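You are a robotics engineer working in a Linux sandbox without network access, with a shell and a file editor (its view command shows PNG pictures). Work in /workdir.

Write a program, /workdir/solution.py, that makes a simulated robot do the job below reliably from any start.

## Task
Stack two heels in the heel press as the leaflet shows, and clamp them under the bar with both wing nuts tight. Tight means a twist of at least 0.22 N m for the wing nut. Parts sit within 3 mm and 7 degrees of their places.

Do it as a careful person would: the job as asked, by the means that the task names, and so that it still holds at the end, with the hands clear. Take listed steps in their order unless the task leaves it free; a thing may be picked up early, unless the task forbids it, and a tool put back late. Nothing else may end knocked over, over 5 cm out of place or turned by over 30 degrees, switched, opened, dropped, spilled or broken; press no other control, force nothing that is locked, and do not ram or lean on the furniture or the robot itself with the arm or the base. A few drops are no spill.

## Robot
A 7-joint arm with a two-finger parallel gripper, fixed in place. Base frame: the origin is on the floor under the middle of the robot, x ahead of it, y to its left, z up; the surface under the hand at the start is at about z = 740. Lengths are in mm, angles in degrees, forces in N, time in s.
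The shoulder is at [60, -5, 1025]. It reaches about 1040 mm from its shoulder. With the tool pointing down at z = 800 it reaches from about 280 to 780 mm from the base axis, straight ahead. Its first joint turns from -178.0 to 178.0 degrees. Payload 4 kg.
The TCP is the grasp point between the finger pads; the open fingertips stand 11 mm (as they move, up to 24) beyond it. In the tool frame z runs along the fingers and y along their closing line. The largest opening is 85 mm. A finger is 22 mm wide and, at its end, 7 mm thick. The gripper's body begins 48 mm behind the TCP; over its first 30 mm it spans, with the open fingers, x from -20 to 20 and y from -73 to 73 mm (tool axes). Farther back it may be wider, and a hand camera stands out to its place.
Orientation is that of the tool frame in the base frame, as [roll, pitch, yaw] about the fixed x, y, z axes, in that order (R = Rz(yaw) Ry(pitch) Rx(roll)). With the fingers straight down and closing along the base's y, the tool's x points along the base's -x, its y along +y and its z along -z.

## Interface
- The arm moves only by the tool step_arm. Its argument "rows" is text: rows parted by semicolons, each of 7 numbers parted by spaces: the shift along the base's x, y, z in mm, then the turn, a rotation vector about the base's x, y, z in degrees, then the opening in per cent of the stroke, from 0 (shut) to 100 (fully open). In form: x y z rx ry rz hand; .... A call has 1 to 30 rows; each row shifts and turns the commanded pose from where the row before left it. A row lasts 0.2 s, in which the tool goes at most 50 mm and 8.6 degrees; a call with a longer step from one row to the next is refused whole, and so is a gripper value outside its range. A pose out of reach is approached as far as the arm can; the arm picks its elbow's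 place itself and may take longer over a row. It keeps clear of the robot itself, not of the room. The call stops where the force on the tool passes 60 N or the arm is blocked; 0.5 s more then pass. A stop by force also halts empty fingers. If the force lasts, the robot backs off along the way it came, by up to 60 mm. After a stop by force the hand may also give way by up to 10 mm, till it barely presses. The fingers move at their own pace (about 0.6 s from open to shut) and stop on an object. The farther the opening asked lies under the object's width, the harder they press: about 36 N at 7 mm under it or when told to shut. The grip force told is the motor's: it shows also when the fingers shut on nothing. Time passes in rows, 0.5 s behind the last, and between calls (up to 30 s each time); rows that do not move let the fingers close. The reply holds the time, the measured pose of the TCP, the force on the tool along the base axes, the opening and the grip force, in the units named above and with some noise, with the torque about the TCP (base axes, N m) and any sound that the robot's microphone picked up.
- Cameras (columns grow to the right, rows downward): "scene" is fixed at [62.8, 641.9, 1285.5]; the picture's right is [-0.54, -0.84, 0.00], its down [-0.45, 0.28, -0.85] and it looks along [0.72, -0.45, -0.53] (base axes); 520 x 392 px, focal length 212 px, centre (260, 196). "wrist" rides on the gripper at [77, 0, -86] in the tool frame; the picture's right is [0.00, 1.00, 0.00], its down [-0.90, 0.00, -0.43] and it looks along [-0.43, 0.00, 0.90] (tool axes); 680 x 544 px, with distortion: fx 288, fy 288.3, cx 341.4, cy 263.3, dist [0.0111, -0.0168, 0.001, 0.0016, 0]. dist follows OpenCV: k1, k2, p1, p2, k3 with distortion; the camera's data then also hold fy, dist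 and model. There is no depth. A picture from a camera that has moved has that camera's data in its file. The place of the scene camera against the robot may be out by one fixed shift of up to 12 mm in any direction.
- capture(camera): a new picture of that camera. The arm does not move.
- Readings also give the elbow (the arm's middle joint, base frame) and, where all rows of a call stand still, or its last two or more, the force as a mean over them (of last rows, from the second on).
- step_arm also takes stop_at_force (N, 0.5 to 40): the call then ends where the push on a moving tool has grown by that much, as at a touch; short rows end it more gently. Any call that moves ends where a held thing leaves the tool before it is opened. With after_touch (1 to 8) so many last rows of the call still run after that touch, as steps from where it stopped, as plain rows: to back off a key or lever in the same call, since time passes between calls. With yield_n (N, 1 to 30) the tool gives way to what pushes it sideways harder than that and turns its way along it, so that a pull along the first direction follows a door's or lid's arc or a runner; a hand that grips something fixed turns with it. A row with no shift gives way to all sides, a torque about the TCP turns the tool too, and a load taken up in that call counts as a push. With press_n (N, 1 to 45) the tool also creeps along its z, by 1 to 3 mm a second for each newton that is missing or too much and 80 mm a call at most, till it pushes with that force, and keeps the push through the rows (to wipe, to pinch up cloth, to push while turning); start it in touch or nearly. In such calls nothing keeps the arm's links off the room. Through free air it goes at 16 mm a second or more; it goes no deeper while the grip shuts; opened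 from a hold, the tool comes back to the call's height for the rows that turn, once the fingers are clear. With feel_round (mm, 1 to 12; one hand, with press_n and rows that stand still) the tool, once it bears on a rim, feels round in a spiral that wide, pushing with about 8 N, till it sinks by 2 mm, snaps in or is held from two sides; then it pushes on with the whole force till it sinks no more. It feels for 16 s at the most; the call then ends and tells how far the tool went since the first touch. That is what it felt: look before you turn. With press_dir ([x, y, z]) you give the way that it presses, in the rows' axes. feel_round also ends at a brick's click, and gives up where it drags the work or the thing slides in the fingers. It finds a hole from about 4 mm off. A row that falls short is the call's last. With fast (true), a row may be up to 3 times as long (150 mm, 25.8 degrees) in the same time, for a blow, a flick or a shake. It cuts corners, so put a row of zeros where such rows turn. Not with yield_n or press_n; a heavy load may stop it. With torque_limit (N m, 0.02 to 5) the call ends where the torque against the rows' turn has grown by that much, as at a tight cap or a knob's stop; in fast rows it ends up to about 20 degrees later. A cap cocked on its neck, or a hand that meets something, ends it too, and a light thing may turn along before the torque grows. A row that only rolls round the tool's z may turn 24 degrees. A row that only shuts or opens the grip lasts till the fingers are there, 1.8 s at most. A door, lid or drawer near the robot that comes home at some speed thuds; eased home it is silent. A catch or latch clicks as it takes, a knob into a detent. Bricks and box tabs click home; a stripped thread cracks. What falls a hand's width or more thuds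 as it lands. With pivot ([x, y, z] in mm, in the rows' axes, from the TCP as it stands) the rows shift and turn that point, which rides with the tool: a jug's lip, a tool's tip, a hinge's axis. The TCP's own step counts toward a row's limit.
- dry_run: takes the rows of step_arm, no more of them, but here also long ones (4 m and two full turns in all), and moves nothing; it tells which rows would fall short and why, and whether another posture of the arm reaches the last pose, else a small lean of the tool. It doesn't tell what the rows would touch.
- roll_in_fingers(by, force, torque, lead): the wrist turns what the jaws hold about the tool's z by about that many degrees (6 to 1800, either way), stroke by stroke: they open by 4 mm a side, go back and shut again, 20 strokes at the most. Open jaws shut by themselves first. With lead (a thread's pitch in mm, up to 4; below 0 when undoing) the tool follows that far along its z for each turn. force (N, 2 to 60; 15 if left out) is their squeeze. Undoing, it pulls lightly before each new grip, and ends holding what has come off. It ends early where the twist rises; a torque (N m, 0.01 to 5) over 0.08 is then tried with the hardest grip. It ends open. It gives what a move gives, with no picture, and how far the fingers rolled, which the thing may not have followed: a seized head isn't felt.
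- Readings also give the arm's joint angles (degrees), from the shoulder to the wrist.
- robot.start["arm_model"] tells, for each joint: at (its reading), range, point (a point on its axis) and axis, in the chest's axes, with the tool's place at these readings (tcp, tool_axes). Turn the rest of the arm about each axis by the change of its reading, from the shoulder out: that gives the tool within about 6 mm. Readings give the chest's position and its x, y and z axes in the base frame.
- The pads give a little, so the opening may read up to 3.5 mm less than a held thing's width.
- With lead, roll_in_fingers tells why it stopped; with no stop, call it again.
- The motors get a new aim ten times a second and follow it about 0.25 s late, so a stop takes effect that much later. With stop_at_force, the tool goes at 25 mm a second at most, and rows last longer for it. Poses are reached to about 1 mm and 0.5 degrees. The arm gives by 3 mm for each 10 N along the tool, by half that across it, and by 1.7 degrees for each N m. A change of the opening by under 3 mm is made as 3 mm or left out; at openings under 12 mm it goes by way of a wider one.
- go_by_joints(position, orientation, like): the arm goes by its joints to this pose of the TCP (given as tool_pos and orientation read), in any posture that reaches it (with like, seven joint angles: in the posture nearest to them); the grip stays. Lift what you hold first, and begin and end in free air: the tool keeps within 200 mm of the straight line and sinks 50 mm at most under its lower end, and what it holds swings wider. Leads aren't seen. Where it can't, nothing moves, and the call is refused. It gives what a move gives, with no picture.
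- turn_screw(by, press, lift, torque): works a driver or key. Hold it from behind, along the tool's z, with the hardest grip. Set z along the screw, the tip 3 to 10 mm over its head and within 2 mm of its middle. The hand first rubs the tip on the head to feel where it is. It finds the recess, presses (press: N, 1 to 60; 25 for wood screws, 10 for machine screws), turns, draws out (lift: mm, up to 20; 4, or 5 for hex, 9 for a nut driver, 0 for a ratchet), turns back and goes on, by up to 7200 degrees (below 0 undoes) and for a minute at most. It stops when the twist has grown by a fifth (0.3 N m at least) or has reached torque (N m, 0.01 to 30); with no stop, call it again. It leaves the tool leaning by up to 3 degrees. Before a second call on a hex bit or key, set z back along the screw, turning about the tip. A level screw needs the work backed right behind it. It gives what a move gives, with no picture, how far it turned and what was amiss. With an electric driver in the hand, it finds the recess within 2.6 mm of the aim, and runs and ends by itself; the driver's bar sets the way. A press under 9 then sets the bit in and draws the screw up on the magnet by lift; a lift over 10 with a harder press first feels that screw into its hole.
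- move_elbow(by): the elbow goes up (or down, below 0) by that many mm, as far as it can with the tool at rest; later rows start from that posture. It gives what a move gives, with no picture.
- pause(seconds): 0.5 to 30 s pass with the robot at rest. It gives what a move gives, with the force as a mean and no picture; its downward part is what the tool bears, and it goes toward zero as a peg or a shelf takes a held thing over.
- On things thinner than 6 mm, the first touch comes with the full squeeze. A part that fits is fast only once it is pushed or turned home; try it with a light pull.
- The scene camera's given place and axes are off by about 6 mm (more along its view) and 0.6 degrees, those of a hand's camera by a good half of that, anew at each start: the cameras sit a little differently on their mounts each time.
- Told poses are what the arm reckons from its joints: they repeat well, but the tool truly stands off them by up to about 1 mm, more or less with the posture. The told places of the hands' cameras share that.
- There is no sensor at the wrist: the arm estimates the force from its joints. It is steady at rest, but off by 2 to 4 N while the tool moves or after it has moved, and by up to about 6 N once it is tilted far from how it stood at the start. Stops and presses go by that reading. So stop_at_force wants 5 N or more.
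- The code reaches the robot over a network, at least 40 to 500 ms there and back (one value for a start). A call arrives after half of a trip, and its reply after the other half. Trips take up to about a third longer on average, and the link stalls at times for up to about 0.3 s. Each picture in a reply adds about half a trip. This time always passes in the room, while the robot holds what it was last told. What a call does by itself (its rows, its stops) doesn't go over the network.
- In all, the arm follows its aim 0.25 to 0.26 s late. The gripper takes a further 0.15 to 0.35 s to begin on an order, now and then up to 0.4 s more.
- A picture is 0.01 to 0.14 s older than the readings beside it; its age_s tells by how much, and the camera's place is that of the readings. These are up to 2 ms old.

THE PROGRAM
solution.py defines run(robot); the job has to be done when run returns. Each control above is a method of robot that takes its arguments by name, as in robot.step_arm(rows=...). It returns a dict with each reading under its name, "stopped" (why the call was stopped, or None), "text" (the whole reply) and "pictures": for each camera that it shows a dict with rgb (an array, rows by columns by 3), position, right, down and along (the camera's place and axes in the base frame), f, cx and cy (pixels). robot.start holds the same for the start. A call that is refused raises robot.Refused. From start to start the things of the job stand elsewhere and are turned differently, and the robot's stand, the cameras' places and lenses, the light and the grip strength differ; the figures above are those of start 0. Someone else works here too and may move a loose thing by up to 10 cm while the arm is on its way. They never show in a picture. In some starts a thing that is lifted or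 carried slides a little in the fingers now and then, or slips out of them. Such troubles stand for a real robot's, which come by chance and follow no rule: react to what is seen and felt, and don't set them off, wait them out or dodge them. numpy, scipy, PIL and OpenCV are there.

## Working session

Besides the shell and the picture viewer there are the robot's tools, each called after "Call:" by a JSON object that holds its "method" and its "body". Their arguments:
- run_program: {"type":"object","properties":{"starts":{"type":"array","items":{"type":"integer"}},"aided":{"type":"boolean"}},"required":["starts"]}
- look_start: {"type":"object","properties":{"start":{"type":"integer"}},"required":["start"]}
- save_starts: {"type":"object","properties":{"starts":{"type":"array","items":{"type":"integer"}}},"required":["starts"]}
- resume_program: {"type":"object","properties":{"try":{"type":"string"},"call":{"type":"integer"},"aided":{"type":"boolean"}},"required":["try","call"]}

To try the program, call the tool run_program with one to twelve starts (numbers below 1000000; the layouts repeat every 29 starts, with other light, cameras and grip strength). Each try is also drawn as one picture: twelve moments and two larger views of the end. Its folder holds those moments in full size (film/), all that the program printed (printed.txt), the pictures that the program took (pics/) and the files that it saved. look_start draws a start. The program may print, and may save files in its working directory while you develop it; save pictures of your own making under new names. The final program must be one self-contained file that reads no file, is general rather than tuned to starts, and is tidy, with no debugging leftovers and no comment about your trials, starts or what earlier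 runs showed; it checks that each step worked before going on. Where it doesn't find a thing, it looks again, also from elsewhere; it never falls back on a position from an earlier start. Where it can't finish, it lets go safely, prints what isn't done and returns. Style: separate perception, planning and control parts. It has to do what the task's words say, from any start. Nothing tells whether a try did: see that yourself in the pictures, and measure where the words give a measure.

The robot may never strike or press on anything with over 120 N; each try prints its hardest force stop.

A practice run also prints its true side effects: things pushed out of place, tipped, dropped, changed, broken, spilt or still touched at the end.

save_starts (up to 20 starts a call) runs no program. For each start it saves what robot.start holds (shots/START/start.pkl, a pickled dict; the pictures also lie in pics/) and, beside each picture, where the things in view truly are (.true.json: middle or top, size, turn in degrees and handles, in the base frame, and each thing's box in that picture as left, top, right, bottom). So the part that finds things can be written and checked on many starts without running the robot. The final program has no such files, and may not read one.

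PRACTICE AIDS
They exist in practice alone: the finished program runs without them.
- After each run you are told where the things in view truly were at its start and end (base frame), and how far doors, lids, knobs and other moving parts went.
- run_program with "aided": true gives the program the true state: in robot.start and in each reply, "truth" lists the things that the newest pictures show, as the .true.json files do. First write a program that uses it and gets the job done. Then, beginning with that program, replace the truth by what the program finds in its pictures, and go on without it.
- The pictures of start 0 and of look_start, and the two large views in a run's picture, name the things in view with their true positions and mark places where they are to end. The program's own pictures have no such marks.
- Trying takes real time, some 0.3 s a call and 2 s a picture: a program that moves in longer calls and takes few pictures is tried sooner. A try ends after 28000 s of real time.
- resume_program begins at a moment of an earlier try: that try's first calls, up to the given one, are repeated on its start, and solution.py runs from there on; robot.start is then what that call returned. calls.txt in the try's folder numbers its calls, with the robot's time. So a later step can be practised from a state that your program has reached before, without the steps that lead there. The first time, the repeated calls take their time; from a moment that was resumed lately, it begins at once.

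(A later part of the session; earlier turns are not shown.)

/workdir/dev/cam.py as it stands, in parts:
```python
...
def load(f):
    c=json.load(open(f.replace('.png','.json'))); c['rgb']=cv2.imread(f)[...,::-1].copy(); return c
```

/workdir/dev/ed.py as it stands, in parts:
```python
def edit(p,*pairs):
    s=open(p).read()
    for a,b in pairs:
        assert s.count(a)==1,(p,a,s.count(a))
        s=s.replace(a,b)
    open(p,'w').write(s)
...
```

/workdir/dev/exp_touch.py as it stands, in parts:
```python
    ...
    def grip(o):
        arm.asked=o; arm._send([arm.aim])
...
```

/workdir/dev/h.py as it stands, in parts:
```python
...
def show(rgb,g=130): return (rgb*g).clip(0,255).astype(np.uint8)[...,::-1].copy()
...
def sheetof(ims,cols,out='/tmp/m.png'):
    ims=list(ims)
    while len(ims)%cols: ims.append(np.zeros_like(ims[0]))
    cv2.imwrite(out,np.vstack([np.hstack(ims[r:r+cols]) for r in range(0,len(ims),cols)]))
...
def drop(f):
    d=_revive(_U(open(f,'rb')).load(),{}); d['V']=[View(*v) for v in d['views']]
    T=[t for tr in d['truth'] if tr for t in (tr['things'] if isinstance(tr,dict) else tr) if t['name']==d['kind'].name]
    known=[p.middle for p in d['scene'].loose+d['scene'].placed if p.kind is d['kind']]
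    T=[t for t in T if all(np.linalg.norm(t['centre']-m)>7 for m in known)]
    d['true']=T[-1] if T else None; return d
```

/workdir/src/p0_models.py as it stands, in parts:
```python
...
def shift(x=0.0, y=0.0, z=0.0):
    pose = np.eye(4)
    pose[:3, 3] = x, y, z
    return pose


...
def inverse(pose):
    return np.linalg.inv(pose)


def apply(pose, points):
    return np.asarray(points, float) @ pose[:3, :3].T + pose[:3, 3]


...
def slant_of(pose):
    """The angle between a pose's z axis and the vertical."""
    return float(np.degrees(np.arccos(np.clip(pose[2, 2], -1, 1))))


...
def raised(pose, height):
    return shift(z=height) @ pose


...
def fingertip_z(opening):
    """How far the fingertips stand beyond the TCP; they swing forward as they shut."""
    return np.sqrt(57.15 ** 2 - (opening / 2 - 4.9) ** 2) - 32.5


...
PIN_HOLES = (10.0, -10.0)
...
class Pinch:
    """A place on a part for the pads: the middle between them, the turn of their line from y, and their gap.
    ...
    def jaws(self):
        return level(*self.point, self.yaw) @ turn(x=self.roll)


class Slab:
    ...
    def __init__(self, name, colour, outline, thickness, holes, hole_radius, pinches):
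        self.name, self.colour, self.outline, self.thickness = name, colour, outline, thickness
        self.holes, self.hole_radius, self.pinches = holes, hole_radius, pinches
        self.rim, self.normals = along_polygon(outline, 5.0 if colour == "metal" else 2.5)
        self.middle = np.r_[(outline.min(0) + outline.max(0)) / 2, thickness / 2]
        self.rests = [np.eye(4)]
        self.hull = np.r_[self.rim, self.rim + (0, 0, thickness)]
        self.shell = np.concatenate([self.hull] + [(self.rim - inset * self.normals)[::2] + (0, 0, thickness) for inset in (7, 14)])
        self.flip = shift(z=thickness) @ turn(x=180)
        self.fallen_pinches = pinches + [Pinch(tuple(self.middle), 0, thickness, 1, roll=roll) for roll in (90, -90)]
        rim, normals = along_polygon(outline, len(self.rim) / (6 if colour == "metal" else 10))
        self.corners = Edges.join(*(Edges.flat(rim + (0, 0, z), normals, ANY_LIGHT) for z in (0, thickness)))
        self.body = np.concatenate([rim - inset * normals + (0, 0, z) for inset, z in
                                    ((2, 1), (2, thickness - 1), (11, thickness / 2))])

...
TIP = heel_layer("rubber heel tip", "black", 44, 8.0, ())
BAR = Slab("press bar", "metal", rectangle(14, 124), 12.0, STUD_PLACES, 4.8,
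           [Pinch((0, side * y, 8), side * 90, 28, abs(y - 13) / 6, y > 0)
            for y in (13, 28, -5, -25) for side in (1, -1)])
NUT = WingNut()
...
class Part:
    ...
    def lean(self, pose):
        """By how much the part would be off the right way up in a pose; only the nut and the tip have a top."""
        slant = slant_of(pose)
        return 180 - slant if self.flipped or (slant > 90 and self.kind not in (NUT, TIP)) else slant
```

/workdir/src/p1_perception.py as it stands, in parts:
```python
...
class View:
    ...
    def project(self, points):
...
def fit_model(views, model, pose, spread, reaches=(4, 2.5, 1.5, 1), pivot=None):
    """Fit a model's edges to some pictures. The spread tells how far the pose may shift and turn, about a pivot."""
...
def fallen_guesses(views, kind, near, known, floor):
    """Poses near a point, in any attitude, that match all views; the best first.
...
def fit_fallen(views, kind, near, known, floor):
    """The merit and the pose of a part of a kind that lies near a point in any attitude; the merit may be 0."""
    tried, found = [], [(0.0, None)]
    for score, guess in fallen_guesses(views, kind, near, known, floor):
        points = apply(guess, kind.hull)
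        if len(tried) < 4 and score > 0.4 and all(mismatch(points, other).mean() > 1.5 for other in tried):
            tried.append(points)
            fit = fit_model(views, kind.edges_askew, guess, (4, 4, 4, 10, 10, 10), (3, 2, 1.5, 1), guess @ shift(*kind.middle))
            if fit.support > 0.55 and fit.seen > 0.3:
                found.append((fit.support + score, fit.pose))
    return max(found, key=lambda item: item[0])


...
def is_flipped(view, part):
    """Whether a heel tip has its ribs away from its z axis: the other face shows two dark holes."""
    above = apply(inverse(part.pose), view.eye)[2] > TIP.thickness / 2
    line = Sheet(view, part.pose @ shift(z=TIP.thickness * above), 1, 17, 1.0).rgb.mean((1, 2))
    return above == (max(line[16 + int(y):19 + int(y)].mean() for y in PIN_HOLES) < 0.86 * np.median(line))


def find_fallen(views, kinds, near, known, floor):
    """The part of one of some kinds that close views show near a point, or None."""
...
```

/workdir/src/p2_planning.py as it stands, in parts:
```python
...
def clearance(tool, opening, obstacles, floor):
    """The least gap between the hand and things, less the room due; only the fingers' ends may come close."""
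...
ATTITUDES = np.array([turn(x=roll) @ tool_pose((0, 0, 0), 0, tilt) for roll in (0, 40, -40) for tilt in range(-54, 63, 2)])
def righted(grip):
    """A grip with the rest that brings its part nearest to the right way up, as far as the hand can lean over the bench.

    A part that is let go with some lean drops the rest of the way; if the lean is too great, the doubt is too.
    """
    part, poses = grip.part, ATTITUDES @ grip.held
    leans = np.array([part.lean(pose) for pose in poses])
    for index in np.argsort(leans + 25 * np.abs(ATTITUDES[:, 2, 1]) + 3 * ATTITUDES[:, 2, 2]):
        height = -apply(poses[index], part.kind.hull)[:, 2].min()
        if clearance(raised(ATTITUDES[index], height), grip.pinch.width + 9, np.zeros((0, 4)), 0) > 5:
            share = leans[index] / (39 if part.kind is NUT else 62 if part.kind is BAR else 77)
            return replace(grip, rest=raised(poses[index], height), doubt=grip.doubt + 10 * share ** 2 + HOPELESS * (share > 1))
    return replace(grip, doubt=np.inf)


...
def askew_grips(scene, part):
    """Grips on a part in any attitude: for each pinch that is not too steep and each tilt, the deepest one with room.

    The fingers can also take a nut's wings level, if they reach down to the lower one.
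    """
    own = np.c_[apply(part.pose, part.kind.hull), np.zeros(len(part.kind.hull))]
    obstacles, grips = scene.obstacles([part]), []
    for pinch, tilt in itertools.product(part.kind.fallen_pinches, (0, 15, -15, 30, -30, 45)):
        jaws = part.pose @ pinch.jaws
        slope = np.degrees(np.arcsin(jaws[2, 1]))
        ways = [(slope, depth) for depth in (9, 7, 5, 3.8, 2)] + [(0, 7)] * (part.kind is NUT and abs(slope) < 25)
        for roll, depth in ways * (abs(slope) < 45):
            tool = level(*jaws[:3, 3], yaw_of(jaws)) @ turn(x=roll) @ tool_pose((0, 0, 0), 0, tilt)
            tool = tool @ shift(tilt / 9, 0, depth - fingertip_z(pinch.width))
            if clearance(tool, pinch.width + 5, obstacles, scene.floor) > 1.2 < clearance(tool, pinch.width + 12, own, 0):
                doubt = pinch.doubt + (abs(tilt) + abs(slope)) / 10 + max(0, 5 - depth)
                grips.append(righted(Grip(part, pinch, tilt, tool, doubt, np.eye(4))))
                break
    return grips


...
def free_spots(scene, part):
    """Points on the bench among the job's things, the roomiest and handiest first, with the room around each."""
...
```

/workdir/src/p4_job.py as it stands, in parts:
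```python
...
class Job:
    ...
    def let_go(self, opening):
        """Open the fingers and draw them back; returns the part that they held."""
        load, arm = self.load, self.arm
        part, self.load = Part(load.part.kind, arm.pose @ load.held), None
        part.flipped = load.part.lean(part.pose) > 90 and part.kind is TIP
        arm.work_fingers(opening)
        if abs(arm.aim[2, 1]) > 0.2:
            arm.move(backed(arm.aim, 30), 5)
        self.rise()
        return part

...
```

```bash
cd /workdir; cat dev/hooks.py; echo ------; cat dev/h.py; echo ------; cat dev/t_fall2.py; echo ------; cat dev/exp_drop.py; echo -----; cat dev/build.sh dev/lg.sh dev/ed.py
```

```text
# ---- dev hooks ----
import pickle,time,traceback,os
np.set_printoptions(precision=2,suppress=True,linewidth=200)
JL=open('joints.txt','w'); LOG=open('log.txt','w'); CALLS=[0]; T0=time.time()
def log(*a): print('[%d]'%CALLS[0],*a,file=LOG,flush=True)
class Proxy:
    def __init__(s,r): s.r=r; s.start=r.start; s.Refused=r.Refused
    def __getattr__(s,n):
        f=getattr(s.r,n)
        def g(**k):
            CALLS[0]+=1; rep=f(**k)
            if n!='capture': print(CALLS[0],n,rep['tool_pos'],rep['orientation'],rep['joint angles'],rep['elbow'],rep['gripper_width'],rep['clock'],file=JL,flush=True)
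            if n=='capture': LASTPIC[0]=rep['pictures'][k['camera']]
            elif rep.get('stopped') or k.get('stop_at_force') or k.get('torque_limit') or k.get('press_n'):
                log('  ',' '.join('%s=%s'%(a[:6],b) for a,b in k.items() if a!='rows'),'pos',rep['tool_pos'],'F',rep['wrist_force'],'T',rep['ft_torque'],'w',rep['gripper_width'],(rep.get('stopped') or '').replace('the force on the tool changed by as much as was asked','touch').split('; the commanded')[0][:120])
            for line in rep.get('text','').split('\n'):
                if any(w in line for w in ('sound','heard','thud','crack','click','microphone')): log('   SOUND',line)
            return rep
        return g
LASTPIC=[None]
def overlay(view,model,pose,name,half=None):
    e=model(apply(inverse(pose),view.eye)); P=apply(pose,e.points); px=view.project(P); vis=view.sees(P)
    c=(px.min(0)+px.max(0))/2; h=half or max(50,(px.max(0)-px.min(0)).max()/2+25); k=200/h
    M=np.array([[k,0,200-k*c[0]],[0,k,200-k*c[1]]])
    im=cv2.warpAffine((view.rgb*130).clip(0,255).astype(np.uint8)[...,::-1].copy(),M,(400,400),flags=cv2.INTER_CUBIC)
    for q,v in zip(px,vis): cv2.circle(im,tuple(np.round((k*(q-c)+200)*16).astype(int)),12,(0,255,0) if v else (255,0,255),-1,cv2.LINE_AA,4)
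    os.makedirs('ov',exist_ok=True); cv2.imwrite('ov/%03d_%s.png'%(CALLS[0],name),im)
_look=Arm.look
def look(self):
    v=_look(self); v.saved=(LASTPIC[0],v.tool.copy(),self.opening,self.mount.copy()); return v
Arm.look=look
def keep(view,name,**k):
    os.makedirs('fits',exist_ok=True); pickle.dump(dict(view=view.saved,**k),open('fits/%03d_%s.pkl'%(CALLS[0],name),'wb'))
_fit_held=fit_held
def fit_held(view,kind,expected,pinch,*a):
    f=_fit_held(view,kind,expected,pinch,*a); T=inverse(view.tool)
    log('held',kind.name,'sup %.2f seen %.2f'%(f.support,f.seen),'moved',difference(T@expected@shift(*pinch.point),T@f.pose@shift(*pinch.point)),'w',view.opening)
    overlay(view,kind.edges,f.pose,'held'); keep(view,'held',kind=kind.name,expected=expected,pinch=vars(pinch),pose=f.pose); return f
class _P(pickle.Pickler):
    def persistent_id(s,o): return o.name if any(o is k for k in KINDS) else None
    def reducer_override(s,o):
        if type(o).__name__ in ('Scene','Part','Load','Pinch','Screwing') : return (dict,(),None,None,iter([('__c',type(o).__name__)]+list(vars(o).items())))
        return NotImplemented
class _U(pickle.Unpickler):
    def persistent_load(s,n): return {k.name:k for k in KINDS}[n]
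def _revive(o,memo):
    if isinstance(o,dict) and '__c' in o:
        if id(o) not in memo:
            c=globals()[o['__c']]; r=memo[id(o)]=c.__new__(c); r.__dict__.update({k:_revive(v,memo) for k,v in o.items() if k!='__c'})
        return memo[id(o)]
    if isinstance(o,dict): return {k:_revive(v,memo) for k,v in o.items()}
    if isinstance(o,list): return [_revive(v,memo) for v in o]
    return o
def dump_scene(job):
    os.makedirs('state',exist_ok=True)
    _P(open('state/%d.pkl'%CALLS[0],'wb')).dump(dict(job={k:v for k,v in vars(job).items() if k not in('robot','arm')},arm={k:v for k,v in vars(job.arm).items() if k not in('robot','reply')}))
def load_scene(job,path):
    d=_revive(_U(open(path,'rb')).load(),{}); job.__dict__.update(d['job']); job.arm.__dict__.update(d['arm'])
    CALLS[0]=int(os.path.basename(path)[:-4])
def _wrap(name,before=None,after=None):
    f=getattr(Job,name)
    def g(self,*a,**k):
        if before: before(self,*a,**k)
        try: r=f(self,*a,**k)
        except Trouble as e: log('TROUBLE in',name,e); raise
        if after: after(self,r,*a,**k)
        return r
    setattr(Job,name,g)
_wrap('advance',lambda j,k,s:(log('=== advance',k.name,s,'clock',j.arm.reply['clock'],'real %.0f'%(time.time()-T0),'joints',j.arm.joints.round()),dump_scene(j)))
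_wrap('take',lambda j,g:log('take',g.part.kind.name,g.part.middle,'slant %.0f'%slant_of(g.part.pose),'tilt',g.tilt,'roll %.0f'%np.degrees(np.arcsin(g.tool[2,1])),'askew'*g.part.askew,'flipped'*g.part.flipped,'pinch',round(g.pinch.yaw),round(g.pinch.width,1),'open',round(g.opening,1)))
_wrap('search',lambda j,p:log('search',np.round(p),'missing',[k.name for k in j.scene.missing()]),lambda j,r,*a:log('parts',' '.join('%s%s'%(p.kind.name.split()[0],p.middle[:2].round().astype(int).tolist()) for p in j.scene.loose)))
_wrap('recover',lambda j:(log('RECOVER',j.arm.opening,j.arm.asked,j.load is not None),dump_scene(j)))
_wrap('set_down',lambda j:(dump_scene(j),log('set down slant %.0f'%slant_of(j.load.rest),'tool slant %.0f'%(180-slant_of(j.load.tool_for(j.load.rest))))))
_wrap('get_bearings'); _wrap('right_wrist',lambda j:log('UNFLIP')); _wrap('start_nut',lambda j,r:dump_scene(j)); _wrap('tighten',lambda j:(log('=== tighten'),dump_scene(j)),lambda j,r:dump_scene(j))
_wrap('turn_nut',None,lambda j,r,n,*a,**k:log('turn',[m is n for m in j.scene.placed].index(True)-11,a,'z %.2f'%n.pose[2,3],r))
_find_again=find_again
def find_again(view,part,*a):
    r=_find_again(view,part,*a); kind=part.kind; who=traceback.extract_stack(limit=3)[0].name
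    if who=='aim' or r is None:
        log('rest',who,kind.name,'GONE %s'%part.middle if r is None else 'moved %s'%difference(part.pose@shift(*kind.middle),r@shift(*kind.middle)))
        overlay(view,kind.edges,part.pose if r is None else r,'rest'); keep(view,'rest',kind=kind.name,expected=part.pose,pose=r)
    return r
_fit_stacked=fit_stacked
def fit_stacked(view,part):
    f=_fit_stacked(view,part); kind=part.kind
    log('stacked',kind.name,'sup %.2f seen %.2f'%(f.support,f.seen),'moved',difference(part.pose,f.pose))
    overlay(view,kind.edges,f.pose,'stack'); keep(view,'stack',kind=kind.name,expected=part.pose,pose=f.pose); return f
_note=Job.note_parts
def note_parts(self,view):
    r=_note(self,view); VIEWS.append(view.saved); pickle.dump(VIEWS,open('views.pkl','wb')); return r
Job.note_parts=note_parts; VIEWS=[]
_ff=find_fallen
def find_fallen(views,kinds,near,known,floor):
    p=_ff(views,kinds,near,known,floor)
    log('inspect',kinds[0].name,np.round(near),len(views),p and (p.middle,'slant %.0f'%slant_of(p.pose),'askew'*p.askew,'flipped'*p.flipped))
    _P(open('fits/%03d_fallen.pk'%CALLS[0],'wb')).dump(dict(views=[v.saved for v in views],kinds=kinds,near=near,known=known,floor=floor,part=p))
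    if p: overlay(views[0],p.kind.edges_askew,p.pose,'fallen')
    return p
os.makedirs('fits',exist_ok=True)
_run=run
def resumed(robot,path):
    robot=Proxy(robot); st=dict(robot.start); st['pictures']=pickle.load(open('/workdir/shots/0/start.pkl','rb'))['pictures']; robot.start=st
    job=Job(robot); load_scene(job,path); return job
def run(robot):
    try: _run(Proxy(robot))
    except Exception: log(traceback.format_exc()); print(traceback.format_exc()[-500:])
_adv=Job.advance; NF=[0]
def _advance(self,*a):
    try: r=_adv(self,*a); NF[0]=0; return r
    except Trouble as e:
        NF[0]=NF[0]+1 if 'was found' in str(e) else 0
        if NF[0]>=2: raise SystemError('dev stop: '+str(e))
        raise
Job.advance=_advance
------
import pickle,glob,json,time,sys
exec(''.join(open(f).read() for f in sorted(glob.glob('/workdir/src/p*.py'))))
np.set_printoptions(precision=2,suppress=True,linewidth=170)
def truth(i):
    t=json.load(open(f'/workdir/shots/{i}/pics/000_wrist.true.json'))['things']+json.load(open(f'/workdir/shots/{i}/pics/000_scene.true.json'))['things']
    return sorted(set((x['name'],tuple(x['centre']),x['yaw']) for x in t if any(k in x['name'] for k in ('heel','bar','nut'))))
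def survey(i):
    log,P=pickle.load(open(f'/workdir/runs/006_start{i}/views.pkl','rb'))
    return [View(p,T,o,np.eye(4)) for p,T,o in log],P
def startview(i):
    d=pickle.load(open(f'/workdir/shots/{i}/start.pkl','rb'))
    T=shift(*d['tool_pos']); T[:3,:3]=Rotation.from_euler('xyz',d['orientation'],degrees=True).as_matrix()
    return View(d['pictures']['wrist'],T,85,np.eye(4))
def show(rgb,g=130): return (rgb*g).clip(0,255).astype(np.uint8)[...,::-1].copy()
SV=[1,2,3,5,6,8,10,13]
KN={k.name:k for k in KINDS}
def loadfit(f):
    d=pickle.load(open(f,'rb')); d['v']=View(*d['view']); d['k']=KN[d['kind']]; return d
def crop(view,model,poses,size=500,half=None,gain=130,gamma=1.0):
    e=model(apply(inverse(poses[0]),view.eye)); px=view.project(apply(poses[0],e.points))
    c=(px.min(0)+px.max(0))/2; h=half or max(30,(px.max(0)-px.min(0)).max()/2+15); k=size/2/h
    M=np.array([[k,0,size/2-k*c[0]],[0,k,size/2-k*c[1]]])
    im=cv2.warpAffine(((view.rgb.clip(0)**gamma)*gain).clip(0,255).astype(np.uint8)[...,::-1].copy(),M,(size,size),flags=cv2.INTER_CUBIC)
    for pose,col in zip(poses,((0,255,0),(0,0,255),(255,255,0))):
        e=model(apply(inverse(pose),view.eye)); P=apply(pose,e.points)
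        for q,v in zip(view.project(P),view.sees(P)):
            if v: cv2.circle(im,tuple(np.round((k*(q-c)+size/2)*16).astype(int)),14,col,-1,cv2.LINE_AA,4)
    return im
def sheetof(ims,cols,out='/tmp/m.png'):
    ims=list(ims)
    while len(ims)%cols: ims.append(np.zeros_like(ims[0]))
    cv2.imwrite(out,np.vstack([np.hstack(ims[r:r+cols]) for r in range(0,len(ims),cols)]))
_H=open('/workdir/dev/hooks.py').read(); exec(_H[_H.index('class _U('):_H.index('def dump_scene')])
def state(path):
    d=_revive(_U(open(path,'rb')).load(),{}); return d['job'],d['arm']
def drop(f):
    d=_revive(_U(open(f,'rb')).load(),{}); d['V']=[View(*v) for v in d['views']]
    T=[t for tr in d['truth'] if tr for t in (tr['things'] if isinstance(tr,dict) else tr) if t['name']==d['kind'].name]
    known=[p.middle for p in d['scene'].loose+d['scene'].placed if p.kind is d['kind']]
    T=[t for t in T if all(np.linalg.norm(t['centre']-m)>7 for m in known)]
    d['true']=T[-1] if T else None; return d
------
exec(open('/workdir/dev/h.py').read())
for f in sorted(glob.glob(sys.argv[1]+'_*/drop_*.pkl')):
    d=drop(f); t=d['true']; sc=d['scene']; k=d['kind']; sc.fixed[0]=(apply(sc.press,press_points()),0.0)
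    if not t: continue
    v=d['V'][0]; S=[p for p in stains(v,k.colour,sc.known,sc.floor) if sc.in_sight(v.eye,p,False)]
    near=min(S,key=lambda p:np.linalg.norm(p-t['centre'])) if S else d['pt']
    t0=time.time(); p=find_fallen(d['V'][1:],[k],near,sc.known,sc.floor); t1=time.time()
    print(f[14:-4],'stains',[int(np.linalg.norm((s-t['centre'])[:2])) for s in S],end=' ')
    if p is None: print('NONE'); continue
    sc.add(p); g=best_grip(sc,(moving_grips if p.askew else onward_grips)(sc,p)) or best_grip(sc,moving_grips(sc,p))
    print('err %.1f'%np.linalg.norm(p.middle-t['centre']),'askew'*p.askew,'flipped'*p.flipped,'slant %.0f'%slant_of(p.pose),end=' ')
    if g is None: print('NO GRIP'); continue
    sc.loose.remove(p); r=plan_set_down(sc,p,g.held,g.pinch.width,g.rest); T=g.rest@inverse(g.held)
    print('| w%.0f tilt %d roll %.0f depth %.1f open %.0f doubt %.0f'%(g.pinch.width,g.tilt,np.degrees(np.arcsin(g.tool[2,1])),fingertip_z(g.pinch.width)-apply(g.held,g.pinch.point)[2],g.opening-g.pinch.width,g.doubt),
      '-> lean %.0f tool %.0f/%.0f'%(p.lean(g.rest),180-slant_of(T),np.degrees(np.arcsin(T[2,1]))),'spot' if r else 'NOSPOT','%.0fs'%(time.time()-t1))
------
def run(robot):
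    robot=Proxy(robot); job=Job(robot); rng=np.random.default_rng(int(abs(robot.start['tool_pos'][0]*10+robot.start['tool_pos'][1])))
    try:
        job.persist(job.get_bearings,2); sc,arm=job.scene,job.arm
        n=int(rng.choice([1,2,3,4,5,6,7,8,9,10]))
        for k,s in STEPS[:n]: job.persist(functools.partial(job.advance,k,s),5)
        for colour in ('brown','tan','black','brass','metal'):
            ps=[p for p in sc.loose if p.kind.colour==colour]
            g=next(filter(None,(best_grip(sc,shifting_grips(sc,p)) for p in ps)),None)
            if g is None or g.tilt>25: continue
            try:
                g=job.aim(g,shifting_grips); job.take(g)
                others=[p for p in sc.loose if p.kind in LAYERS and p.kind.colour in('brown','tan') and np.linalg.norm(p.middle[:2]-SHOULDER[:2])<680]
                if others and rng.random()<0.25: pt=others[rng.integers(len(others))].middle+np.r_[rng.normal(0,18,2),0]
                else: pt=apply(sc.press,(rng.uniform(-55,40),rng.uniform(-125,125),0))
                job.go_over(tool_pose((pt[0],pt[1],sc.travel_z),azimuth(pt)+rng.uniform(-100,100)))
                arm.work_fingers(min(85,g.pinch.width+12)); job.load=None; arm.settle()
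                arm.move(raised(arm.aim,60))
                V=[];TR=[]
                for pose in [overlook(pt)]+viewpoints(sc,pt):
                    job.go_over(pose); V.append(arm.look().saved); TR.append(arm.reply.get('truth'))
                arm.settle(); TR.append(arm.reply.get('truth'))
                _P(open('drop_%s.pkl'%colour,'wb')).dump(dict(scene=sc,kind=g.part.kind,pt=pt,views=V,truth=TR))
            except Trouble as e: log('skip',e); job.load=None; job.get_clear()
    except Exception: log(traceback.format_exc()); print(traceback.format_exc()[-500:])
-----
#!/bin/bash
cd /workdir; cat src/p*.py "$@" > solution.py; python3 -c "import ast;ast.parse(open('solution.py').read())"
#!/bin/bash
# lg.sh run from to
awk -v a=$2 -v b=$3 '{n=substr($1,2)+0; if(n>=a&&n<=b)print}' /workdir/runs/$1/log.txt | sed 's/ heel lift//; s/ T \[[^]]*\]//; s/ joints.*//; s/  */ /g; s/\[ /[/g; s/the fingers did not shut/NOSHUT/' | cut -c1-150
def edit(p,*pairs):
    s=open(p).read()
    for a,b in pairs:
        assert s.count(a)==1,(p,a,s.count(a))
        s=s.replace(a,b)
    open(p,'w').write(s)
def cut(p,start,end,new):
    s=open(p).read(); i=s.index(start); j=s.index(end,i) if end else len(s)
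    open(p,'w').write(s[:i]+new+s[j:])
```

```bash
cd /workdir; cat dev/t_plan.py; echo ------; cat dev/t_nut.py; echo -----; cat dev/t_fall.py; ls runs | tail -30; ls runs/027_start13
```

```text
exec(open('/workdir/dev/h.py').read())
cal=pickle.load(open('/tmp/cal.pkl','rb'))
KN={k.name:k for k in KINDS}
def scene_of(i):
    m,P,L=cal[i]; sc=Scene(P,L)
    for n,c,y in truth(i):
        if n not in KN: continue
        k=KN[n]
        if k is NUT: pose=resting(k,k.LYING,c,y-90,sc.floor)
        else: pose=resting(k,np.eye(4),c,y+90,sc.floor)
        p=Part(k,pose)
        if all(np.linalg.norm(p.middle-q.middle)>10 for q in sc.loose): sc.loose.append(p)
    sc.footing=np.r_[sc.footing,[p.middle[:2] for p in sc.loose]]
    return sc
if __name__=='__main__':
  for i in SV:
    sc=scene_of(i); out=[]; t=time.time(); cur=hover_for(sc,tool_pose(sc.press[:3,3],yaw_of(sc.press)))
    def go(goal,o):
        global cur
        r=plan_route(sc,cur,goal,o)
        if r is None: out.append('NOROUTE'+(str([(p[:3,3],round(yaw_of(p)),round(180-slant_of(p)),np.array(arm_demands(p)), round(clearance(at_height(p,sc.travel_z),o,sc.obstacles(),sc.floor))) for p in (cur,goal)]) if len(sys.argv)>1 else ''))
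        cur=goal
    for k in KINDS:
        for side,p in enumerate([p for p in sc.loose if p.kind is k]):
            txt=k.name.split()[0]+':'
            for step in range(4):
                g=best_grip(sc,onward_grips(sc,p)); rest=stood_up(g.held) if g and p.lying else None
                if g and not p.lying:
                    txt+='D%d/%d'%(g.tilt,g.opening-g.pinch.width); go(g.tool,g.opening)
                    T=sc.place_of(k,side)@inverse(g.held)
                    if k is not NUT and k is not BAR:
                        if room_at(sc,sc.obstacles([p]),T,g.pinch.width) is None: txt+='!NOROOM'
                        go(T,g.pinch.width)
                    sc.loose.remove(p); sc.placed.append(Part(k,sc.place_of(k,side))); break
                if not g:
                    g=best_grip(sc,shifting_grips(sc,p)); rest=k.rests[0]
                    if not g: txt+='BLOCKED'; break
                go(hover_for(sc,g.tool),g.opening); go(g.tool,g.opening)
                r=plan_set_down(sc,p,g.held,g.pinch.width,rest)
                txt+='s%d/%d:%d '%(g.tilt,g.opening-g.pinch.width,slant_of(rest))
                if r is None: txt+='NOSPOT'; break
                go(r[0]@inverse(g.held),g.pinch.width); p.pose=r[0]
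            out.append(txt)
    print(i,'%.0fs'%(time.time()-t),' | '.join(out))
------
__name__='x'
exec(open('/workdir/dev/t_plan.py').read())
rng=np.random.default_rng(int(sys.argv[1])); from collections import Counter; C=Counter()
for i in SV:
  for rep in range(int(sys.argv[2])):
    sc=scene_of(i); nuts=[p for p in sc.loose if p.kind is NUT]
    sc.placed=[Part(k,sc.place_of(k,s)) for k,s in STEPS if k is not NUT]; sc.loose=nuts
    p=nuts[rep%2]; m=p.middle.copy()
    while True:
        q=m+np.r_[rng.uniform(-60,60,2),0]*(rep>3); ri=rng.choice(4,p=[.4,.2,.2,.2]) if rep>3 else 0
        pose=resting(NUT,NUT.rests[ri],q,rng.uniform(0,360),sc.floor) if rep>1 else p.pose
        o=sc.obstacles([p])
        if rep<2 or (rep<4 and rng.random()<.01) or cKDTree(o[:,:2]).query(apply(pose,NUT.hull)[:,:2])[0].min()>8 and sc.open_to_view(q+(0,0,300),q): break
    p.pose=pose; txt=''
    for step in range(4):
        g=best_grip(sc,onward_grips(sc,p)); rest=stood_up(g.held) if g and p.lying else None
        if g and not p.lying: txt+='OK'; break
        if not g:
            g=best_grip(sc,shifting_grips(sc,p)); rest=level_rest(p,sc.floor)
            if not g: txt+='BLOCKED r%d at %s reach %d'%(ri,apply(inverse(sc.press),p.middle)[:2].round(),np.linalg.norm(p.middle[:2]-SHOULDER[:2])); break
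            txt+='m%d/%d/%d '%(g.tilt,g.pinch.yaw%180,g.pinch.point[2])
        else: txt+='s%d:%d '%(g.tilt,slant_of(rest))
        r=plan_set_down(sc,p,g.held,g.pinch.width,rest)
        if r is None: txt+='NOSPOT'; break
        p.pose=r[0]
        if slant_of(p.pose)<40: p.pose=resting(NUT,np.eye(4),p.middle,yaw_of(p.pose),sc.floor)
    C[('orig' if rep<2 else 'turned' if rep<4 else 'moved',txt)]+=1
for k,v in sorted(C.items()): print(k,v)
-----
exec(open('/workdir/dev/h.py').read())
ims=[]; fs=sorted(glob.glob(sys.argv[1]+'_*/drop_*.pkl'))
for f in fs:
    d=drop(f); t=d['true']; sc=d['scene']; k=d['kind']
    if not t: continue
    near=np.array(t['centre'])+np.r_[np.random.default_rng(1).uniform(-1,1,2)*(60 if k is BAR else 15),0]
    if k is BAR: near=d['pt']
    t0=time.time(); fit,m=fit_fallen(d['V'][1:],k,near,sc.loose+sc.placed,sc.floor)
    if fit is None: print(f[14:],'NONE'); continue
    print(f[14:-4],'err',(apply(fit.pose,k.middle)-t['centre']).round(1),'tilt %d/%d'%(slant_of(fit.pose),t['tilt']),'sup %.2f score %.2f seen %.2f'%(fit.support,m-fit.support,fit.seen),'%.0fs'%(time.time()-t0))
    ims.append(crop(d['V'][1],k.edges_askew,[fit.pose],240))
sheetof(ims,6)
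014_start0
015_start0
016_start0
017_start0
018_start0
019_start0
020_start0
021_start0
021_start1
022_start0
023_start0
024_start0
025_start2
025_start3
025_start4
025_start5
026_start10
026_start11
026_start12
026_start2
026_start6
026_start7
026_start8
026_start9
027_start13
027_start14
027_start15
027_start16
027_start17
027_start18
calls.txt
drop_black.pkl
drop_brass.pkl
drop_brown.pkl
drop_metal.pkl
drop_tan.pkl
film
film.png
fits
joints.txt
log.txt
ov
pics
printed.txt
solution.py
state
views.pkl
```

```bash
cd /workdir; python3 - <<'E'
exec(open('dev/ed.py').read())
edit('src/p2_planning.py',
("""        slope = np.degrees(np.arcsin(jaws[2, 1]))
        ways = [(slope, depth) for depth in (9, 7, 5, 3.8, 2)] + [(0, 7)] * (part.kind is NUT and abs(slope) < 25)
        for roll, depth in ways * (abs(slope) < 45):
""","""        slope = np.degrees(np.arcsin(jaws[2, 1]))
        ways = [(slope, depth) for depth in (9, 7, 5, 3.8, 2) if abs(slope) < 45]
        if part.kind is NUT and abs(slope) < 25:
            ways.append((0, 7))
        for roll, depth in ways:
"""))
E
time python3 dev/t_fall2.py runs/027
```

```text
13/drop_black stains [6, 211, 233, 249, 82, 697] Traceback (most recent call last):
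  File "/workdir/dev/t_fall2.py", line 11, in <module>
    print('err %.1f'%np.linalg.norm(p.middle-t['centre']),'askew'*p.askew,'flipped'*p.flipped,'slant %.0f'%slant_of(p.pose),end=' ')
                                                                          ~~~~~~~~~^~~~~~~~~~
TypeError: can't multiply sequence by non-int of type 'numpy.bool'

real	0m3.538s
user	0m3.303s
sys	0m0.247s
```

```bash
cd /workdir; python3 - <<'E'
exec(open('dev/ed.py').read())
edit('src/p1_perception.py',
("""    return above == (max(line[16 + int(y):19 + int(y)].mean() for y in PIN_HOLES) < 0.86 * np.median(line))""",
"""    holed = max(line[16 + int(y):19 + int(y)].mean() for y in PIN_HOLES) < 0.86 * np.median(line)
    return bool(above == holed)"""))
edit('src/p4_job.py',
("part.flipped = load.part.lean(part.pose) > 90 and part.kind is TIP","part.flipped = part.kind is TIP and load.part.lean(part.pose) > 90"))
E
time python3 dev/t_fall2.py runs/027
```

```text
13/drop_black stains [6, 211, 233, 249, 82, 697] err 1.0 askew  slant 4 | w44 tilt 0 roll -3 depth 5.0 open 14 doubt 0 -> lean 0 tool 2/0 spot 1s
13/drop_brass stains [629, 0] NONE
13/drop_brown stains [347, 1, 252, 153] err 1.3 askew  slant 17 | w60 tilt 0 roll -0 depth 9.0 open 14 doubt 3 -> lean 5 tool 22/0 NOSPOT 5s
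13/drop_metal stains [] err 2.0   slant 0 | w28 tilt 0 roll 0 depth 6.3 open 14 doubt 0 -> lean 0 tool 0/0 spot 0s
13/drop_tan stains [0, 251, 267] err 1.3 askew  slant 1 | w47 tilt 0 roll -1 depth 5.0 open 5 doubt 0 -> lean 1 tool 0/0 spot 1s
14/drop_black stains [3, 498, 165, 94, 141, 494, 40] err 0.6 askew flipped slant 19 | w44 tilt 15 roll -12 depth 3.8 open 14 doubt 52 -> lean 104 tool 46/0 spot 1s
14/drop_brass stains [5] NONE
14/drop_tan stains [545, 555] NONE
15/drop_black stains [4, 346, 116] err 1.4   slant 0 | w45 tilt 0 roll 0 depth 4.3 open 5 doubt 0 -> lean 0 tool 0/0 spot 0s
15/drop_metal stains [] err 1.3 askew  slant 0 | w28 tilt 30 roll 0 depth 2.0 open 14 doubt 12 -> lean 0 tool 30/0 spot 1s
16/drop_brown stains [418, 261, 1, 289, 253, 622] err 1.1 askew  slant 1 NO GRIP
17/drop_black stains [3, 184, 223, 167] err 1.6 askew  slant 2 | w45 tilt -15 roll -2 depth 2.0 open 14 doubt 5 -> lean 0 tool 14/0 spot 0s
17/drop_metal stains [] err 2.7 askew  slant 51 NO GRIP
17/drop_tan stains [1, 379, 394] err 2.5 askew  slant 90 | w9 tilt 0 roll -0 depth 9.0 open 14 doubt 5 -> lean 50 tool 40/-40 spot 0s
18/drop_brass stains [1] err 1.2 askew  slant 1 NO GRIP
18/drop_brown stains [268, 1, 330] err 0.9 askew  slant 2 | w50 tilt 0 roll -1 depth 5.0 open 5 doubt 0 -> lean 0 tool 2/0 spot 1s
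18/drop_metal stains [] err 4.7 askew  slant 77 | w12 tilt 0 roll -13 depth 9.0 open 5 doubt 9 -> lean 50 tool 40/-40 spot 0s
18/drop_tan stains [3, 282] err 0.9   slant 0 | w47 tilt 0 roll 0 depth 5.6 open 14 doubt 0 -> lean 0 tool 0/-0 spot 0s
real	0m57.523s
user	0m55.825s
sys	0m1.892s
```

```bash
cd /workdir; cat > /tmp/a.py <<'E'
exec(open('/workdir/dev/h.py').read())
ims=[]
for n in ['13/drop_brass','14/drop_brass','14/drop_tan','16/drop_brown','17/drop_metal','18/drop_brass']:
    d=drop('runs/027_start%s.pkl'%n); t=d['true']; sc=d['scene']; k=d['kind']
    print(n,apply(inverse(sc.press),t['centre']).round(),t.get('tilt'),len(sc.placed),len(d['V']))
    for v in d['V'][:2]:
        c=v.project(np.array([t['centre']],float))[0]; h=90 if k is not BAR else 200; kk=170/h
        M=np.array([[kk,0,170-kk*c[0]],[0,kk,170-kk*c[1]]])
        ims.append(cv2.warpAffine(show(v.rgb),M,(340,340),flags=cv2.INTER_CUBIC))
sheetof(ims,4)
E
python3 /tmp/a.py
```

```text
13/drop_brass [29. -7. 11.] 0 3 5
14/drop_brass [ 156. -110.   -8.] 90 7 5
14/drop_tan [-160.   86.  -12.] 0 7 5
16/drop_brown [-42.  -4.   4.] 0 2 5
17/drop_metal [-26. -11.  13.] 50 4 5
18/drop_brass [-31. -33.  12.] 0 5 5
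```

View /tmp/m.png

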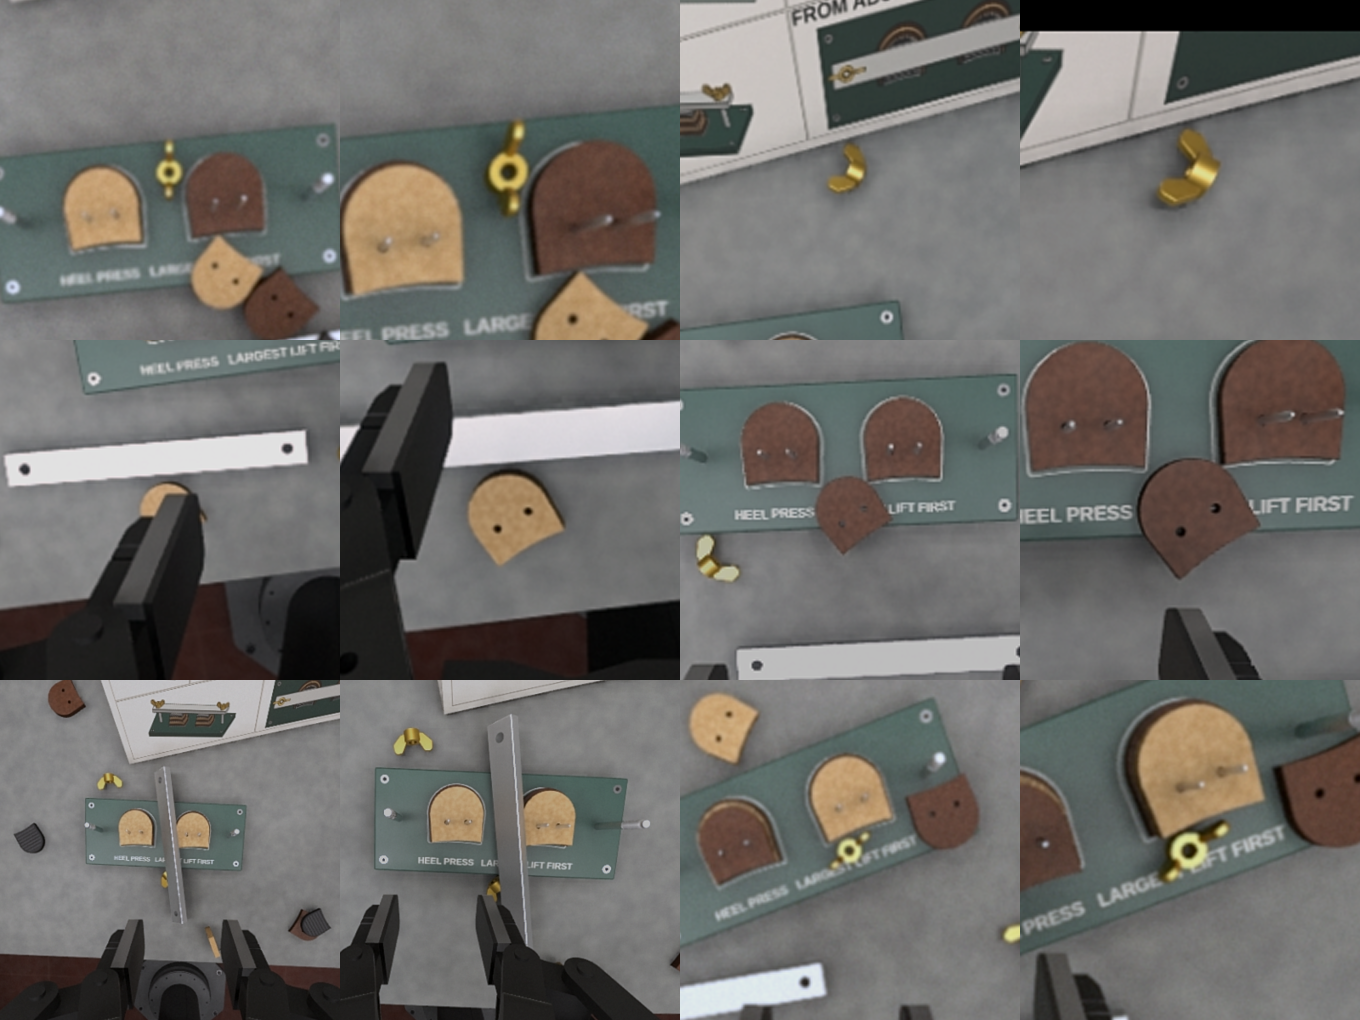

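```bash
cd /workdir; cat > /tmp/a.py <<'E'
exec(open('/workdir/dev/h.py').read())
for n in ['13/drop_brass','14/drop_brass']:
    d=drop('runs/027_start%s.pkl'%n); t=d['true']; sc=d['scene']; k=d['kind']
    near=np.array(t['centre'])
    G=fallen_guesses(d['V'][1:],k,near,sc.known,sc.floor)
    for s,g in G[:5]:
        fit=fit_model(d['V'][1:], k.edges_askew, g, (4, 4, 4, 10, 10, 10), (3, 2, 1.5, 1), g @ shift(*k.middle))
        print(n,'%.2f'%s,apply(g,k.middle)-near,'%.0f'%slant_of(g),'fit',apply(fit.pose,k.middle)-near,'%.0f sup %.2f seen %.2f'%(slant_of(fit.pose),fit.support,fit.seen))
    print(find_fallen(d['V'][1:],[k],near,sc.known,sc.floor))
d=drop('runs/027_start13/drop_brown.pkl'); sc=d['scene']; k=d['kind']
p=find_fallen(d['V'][1:],[k],np.array(d['true']['centre']),sc.known,sc.floor)
print(k.name,p.middle,len(free_spots(sc,p)),len(sc.loose))
E
python3 /tmp/a.py
```

```text
13/drop_brass 0.83 [ 3.19  0.43 -4.36] 105 fit [ 5.3  -0.31 -4.18] 95 sup 0.51 seen 0.47
13/drop_brass 0.82 [ 3.28 -0.44 -5.49] 105 fit [ 6.41 -2.04 -9.54] 96 sup 0.51 seen 0.47
13/drop_brass 0.82 [ 3.05  0.17 -4.72] 104 fit [ 5.41 -0.61 -3.96] 95 sup 0.46 seen 0.46
13/drop_brass 0.80 [-0.63  0.6  -1.91] 11 fit [-0.96  0.73 -0.46] 0 sup 0.76 seen 0.56
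13/drop_brass 0.80 [-1.7   1.03 -4.73] 127 fit [-1.67 -0.27 -4.22] 124 sup 0.42 seen 0.55
Part(kind=<__main__.WingNut object at 0x7fb6aa99f8c0>, pose=array([[ -0.11,   0.99,  -0.01, 705.13],
       [ -0.99,  -0.11,   0.  , -55.28],
       [  0.  ,   0.01,   1.  , 755.54],
       [  0.  ,   0.  ,   0.  ,   1.  ]]), askew=True, flipped=False)
14/drop_brass 0.69 [-2.88  0.84  1.91] 74 fit [-0.27  0.09  0.38] 91 sup 0.88 seen 0.54
14/drop_brass 0.68 [-3.16  0.29  6.26] 54 fit [-1.38  0.7   5.83] 52 sup 0.33 seen 0.56
14/drop_brass 0.68 [-1.62 -2.37  8.18] 63 fit [-1.23 -0.48  7.91] 60 sup 0.33 seen 0.53
14/drop_brass 0.68 [-3.15  1.51  5.69] 49 fit [-0.8   4.57  2.74] 50 sup 0.38 seen 0.57
14/drop_brass 0.68 [-2.37 -0.64  6.33] 58 fit [-0.54  0.74  4.24] 54 sup 0.33 seen 0.55
Part(kind=<__main__.WingNut object at 0x7fb6aa99f8c0>, pose=array([[  -0.29,   -0.81,    0.51,  727.44],
       [   0.17,    0.48,    0.86, -119.25],
       [  -0.94,    0.33,   -0.  ,  748.04],
       [   0.  ,    0.  ,    0.  ,    1.  ]]), askew=False, flipped=False)
medium heel lift [ 595.18 -121.01  752.44] 69 9
```

```bash
cd /workdir; python3 - <<'E'
exec(open('dev/ed.py').read())
edit('src/p2_planning.py',
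("""        if clearance(raised(ATTITUDES[index], height), grip.pinch.width + 9, np.zeros((0, 4)), 0) > 5:
""","""        tool = raised(ATTITUDES[index], height)
        if min(clearance(tool, grip.pinch.width + play, np.zeros((0, 4)), 0) for play in (0, 14)) > 5:
"""),
("""    for pinch, tilt in itertools.product(part.kind.fallen_pinches, (0, 15, -15, 30, -30, 45)):
""","""    for pinch, tilt, aside in itertools.product(part.kind.fallen_pinches, (0, 15, -15, 30, -30, 45), (0, 4, -4, 8, -8)):
"""),
("tool = tool @ shift(tilt / 9, 0, depth - fingertip_z(pinch.width))","tool = tool @ shift(aside, 0, depth - fingertip_z(pinch.width))"),
("doubt = pinch.doubt + (abs(tilt) + abs(slope)) / 10 + max(0, 5 - depth)","doubt = pinch.doubt + (abs(tilt) + abs(slope)) / 10 + max(0, 5 - depth) + abs(aside) / 3"),
("for each pinch that is not too steep and each tilt, the deepest one with room.","for each pinch that is not too steep, each tilt and each offset, the deepest."),
)
edit('src/p1_perception.py',
("if len(tried) < 4 and score > 0.4","if len(tried) < (14 if kind is NUT else 4) and score > 0.4"))
edit('src/p0_models.py',
("""        self.fallen_pinches = pinches + [Pinch(tuple(self.middle), 0, thickness, 1, roll=roll) for roll in (90, -90)]
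""","""        self.fallen_pinches = pinches + [Pinch(tuple(self.middle + (0, y, 0)), 0, thickness, 1 + abs(y) / 6, roll=roll)
                                         for roll in (90, -90) for y in ((0, 30, -30) if colour == "metal" else (0,))]
"""))
E
time python3 dev/t_fall2.py runs/027
```

```text
13/drop_black stains [6, 211, 233, 249, 82, 697] err 1.0 askew  slant 4 | w44 tilt 0 roll -3 depth 5.0 open 14 doubt 0 -> lean 0 tool 2/0 spot 2s
13/drop_brass stains [629, 0] err 1.3 askew  slant 1 | w42 tilt 0 roll 1 depth 9.0 open 14 doubt 1 -> lean 0 tool 0/0 spot 2s
13/drop_brown stains [347, 1, 252, 153] err 1.3 askew  slant 17 | w60 tilt 0 roll -0 depth 9.0 open 14 doubt 3 -> lean 9 tool 8/0 spot 2s
13/drop_metal stains [] err 2.0   slant 0 | w28 tilt 0 roll 0 depth 6.3 open 14 doubt 0 -> lean 0 tool 0/0 spot 0s
13/drop_tan stains [0, 251, 267] err 1.3 askew  slant 1 | w47 tilt 0 roll -1 depth 5.0 open 5 doubt 0 -> lean 1 tool 0/0 spot 3s
14/drop_black stains [3, 498, 165, 94, 141, 494, 40] err 0.6 askew flipped slant 19 | w45 tilt -15 roll -15 depth 3.8 open 5 doubt 49 -> lean 90 tool 62/0 spot 3s
14/drop_brass stains [5] NONE
14/drop_tan stains [545, 555] NONE
15/drop_black stains [4, 346, 116] err 1.4   slant 0 | w45 tilt 0 roll 0 depth 4.3 open 5 doubt 0 -> lean 0 tool 0/0 spot 0s
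15/drop_metal stains [] err 1.3 askew  slant 0 | w28 tilt 0 roll 0 depth 5.0 open 14 doubt 8 -> lean 0 tool 0/0 spot 4s
16/drop_brown stains [418, 261, 1, 289, 253, 622] err 1.1 askew  slant 1 | w50 tilt 0 roll -0 depth 5.0 open 5 doubt 1 -> lean 1 tool 2/0 spot 3s
17/drop_black stains [3, 184, 223, 167] err 1.6 askew  slant 2 | w45 tilt -15 roll -2 depth 2.0 open 14 doubt 5 -> lean 0 tool 14/0 spot 1s
17/drop_metal stains [] err 2.7 askew  slant 51 | w12 tilt 0 roll -39 depth 2.0 open 5 doubt 21 -> lean 50 tool 40/-40 spot 2s
17/drop_tan stains [1, 379, 394] err 2.5 askew  slant 90 | w9 tilt 0 roll -0 depth 9.0 open 14 doubt 5 -> lean 50 tool 40/-40 spot 1s
18/drop_brass stains [1] err 1.2 askew  slant 1 NO GRIP
18/drop_brown stains [268, 1, 330] err 0.9 askew  slant 2 | w50 tilt 0 roll -1 depth 5.0 open 5 doubt 0 -> lean 0 tool 2/0 spot 2s
18/drop_metal stains [] err 4.7 askew  slant 77 | w12 tilt 0 roll -13 depth 9.0 open 14 doubt 14 -> lean 50 tool 40/-40 spot 2s
18/drop_tan stains [3, 282] err 0.9   slant 0 | w47 tilt 0 roll 0 depth 5.6 open 14 doubt 0 -> lean 0 tool 0/-0 spot 0s
real	1m24.812s
user	1m22.243s
sys	0m2.123s
```

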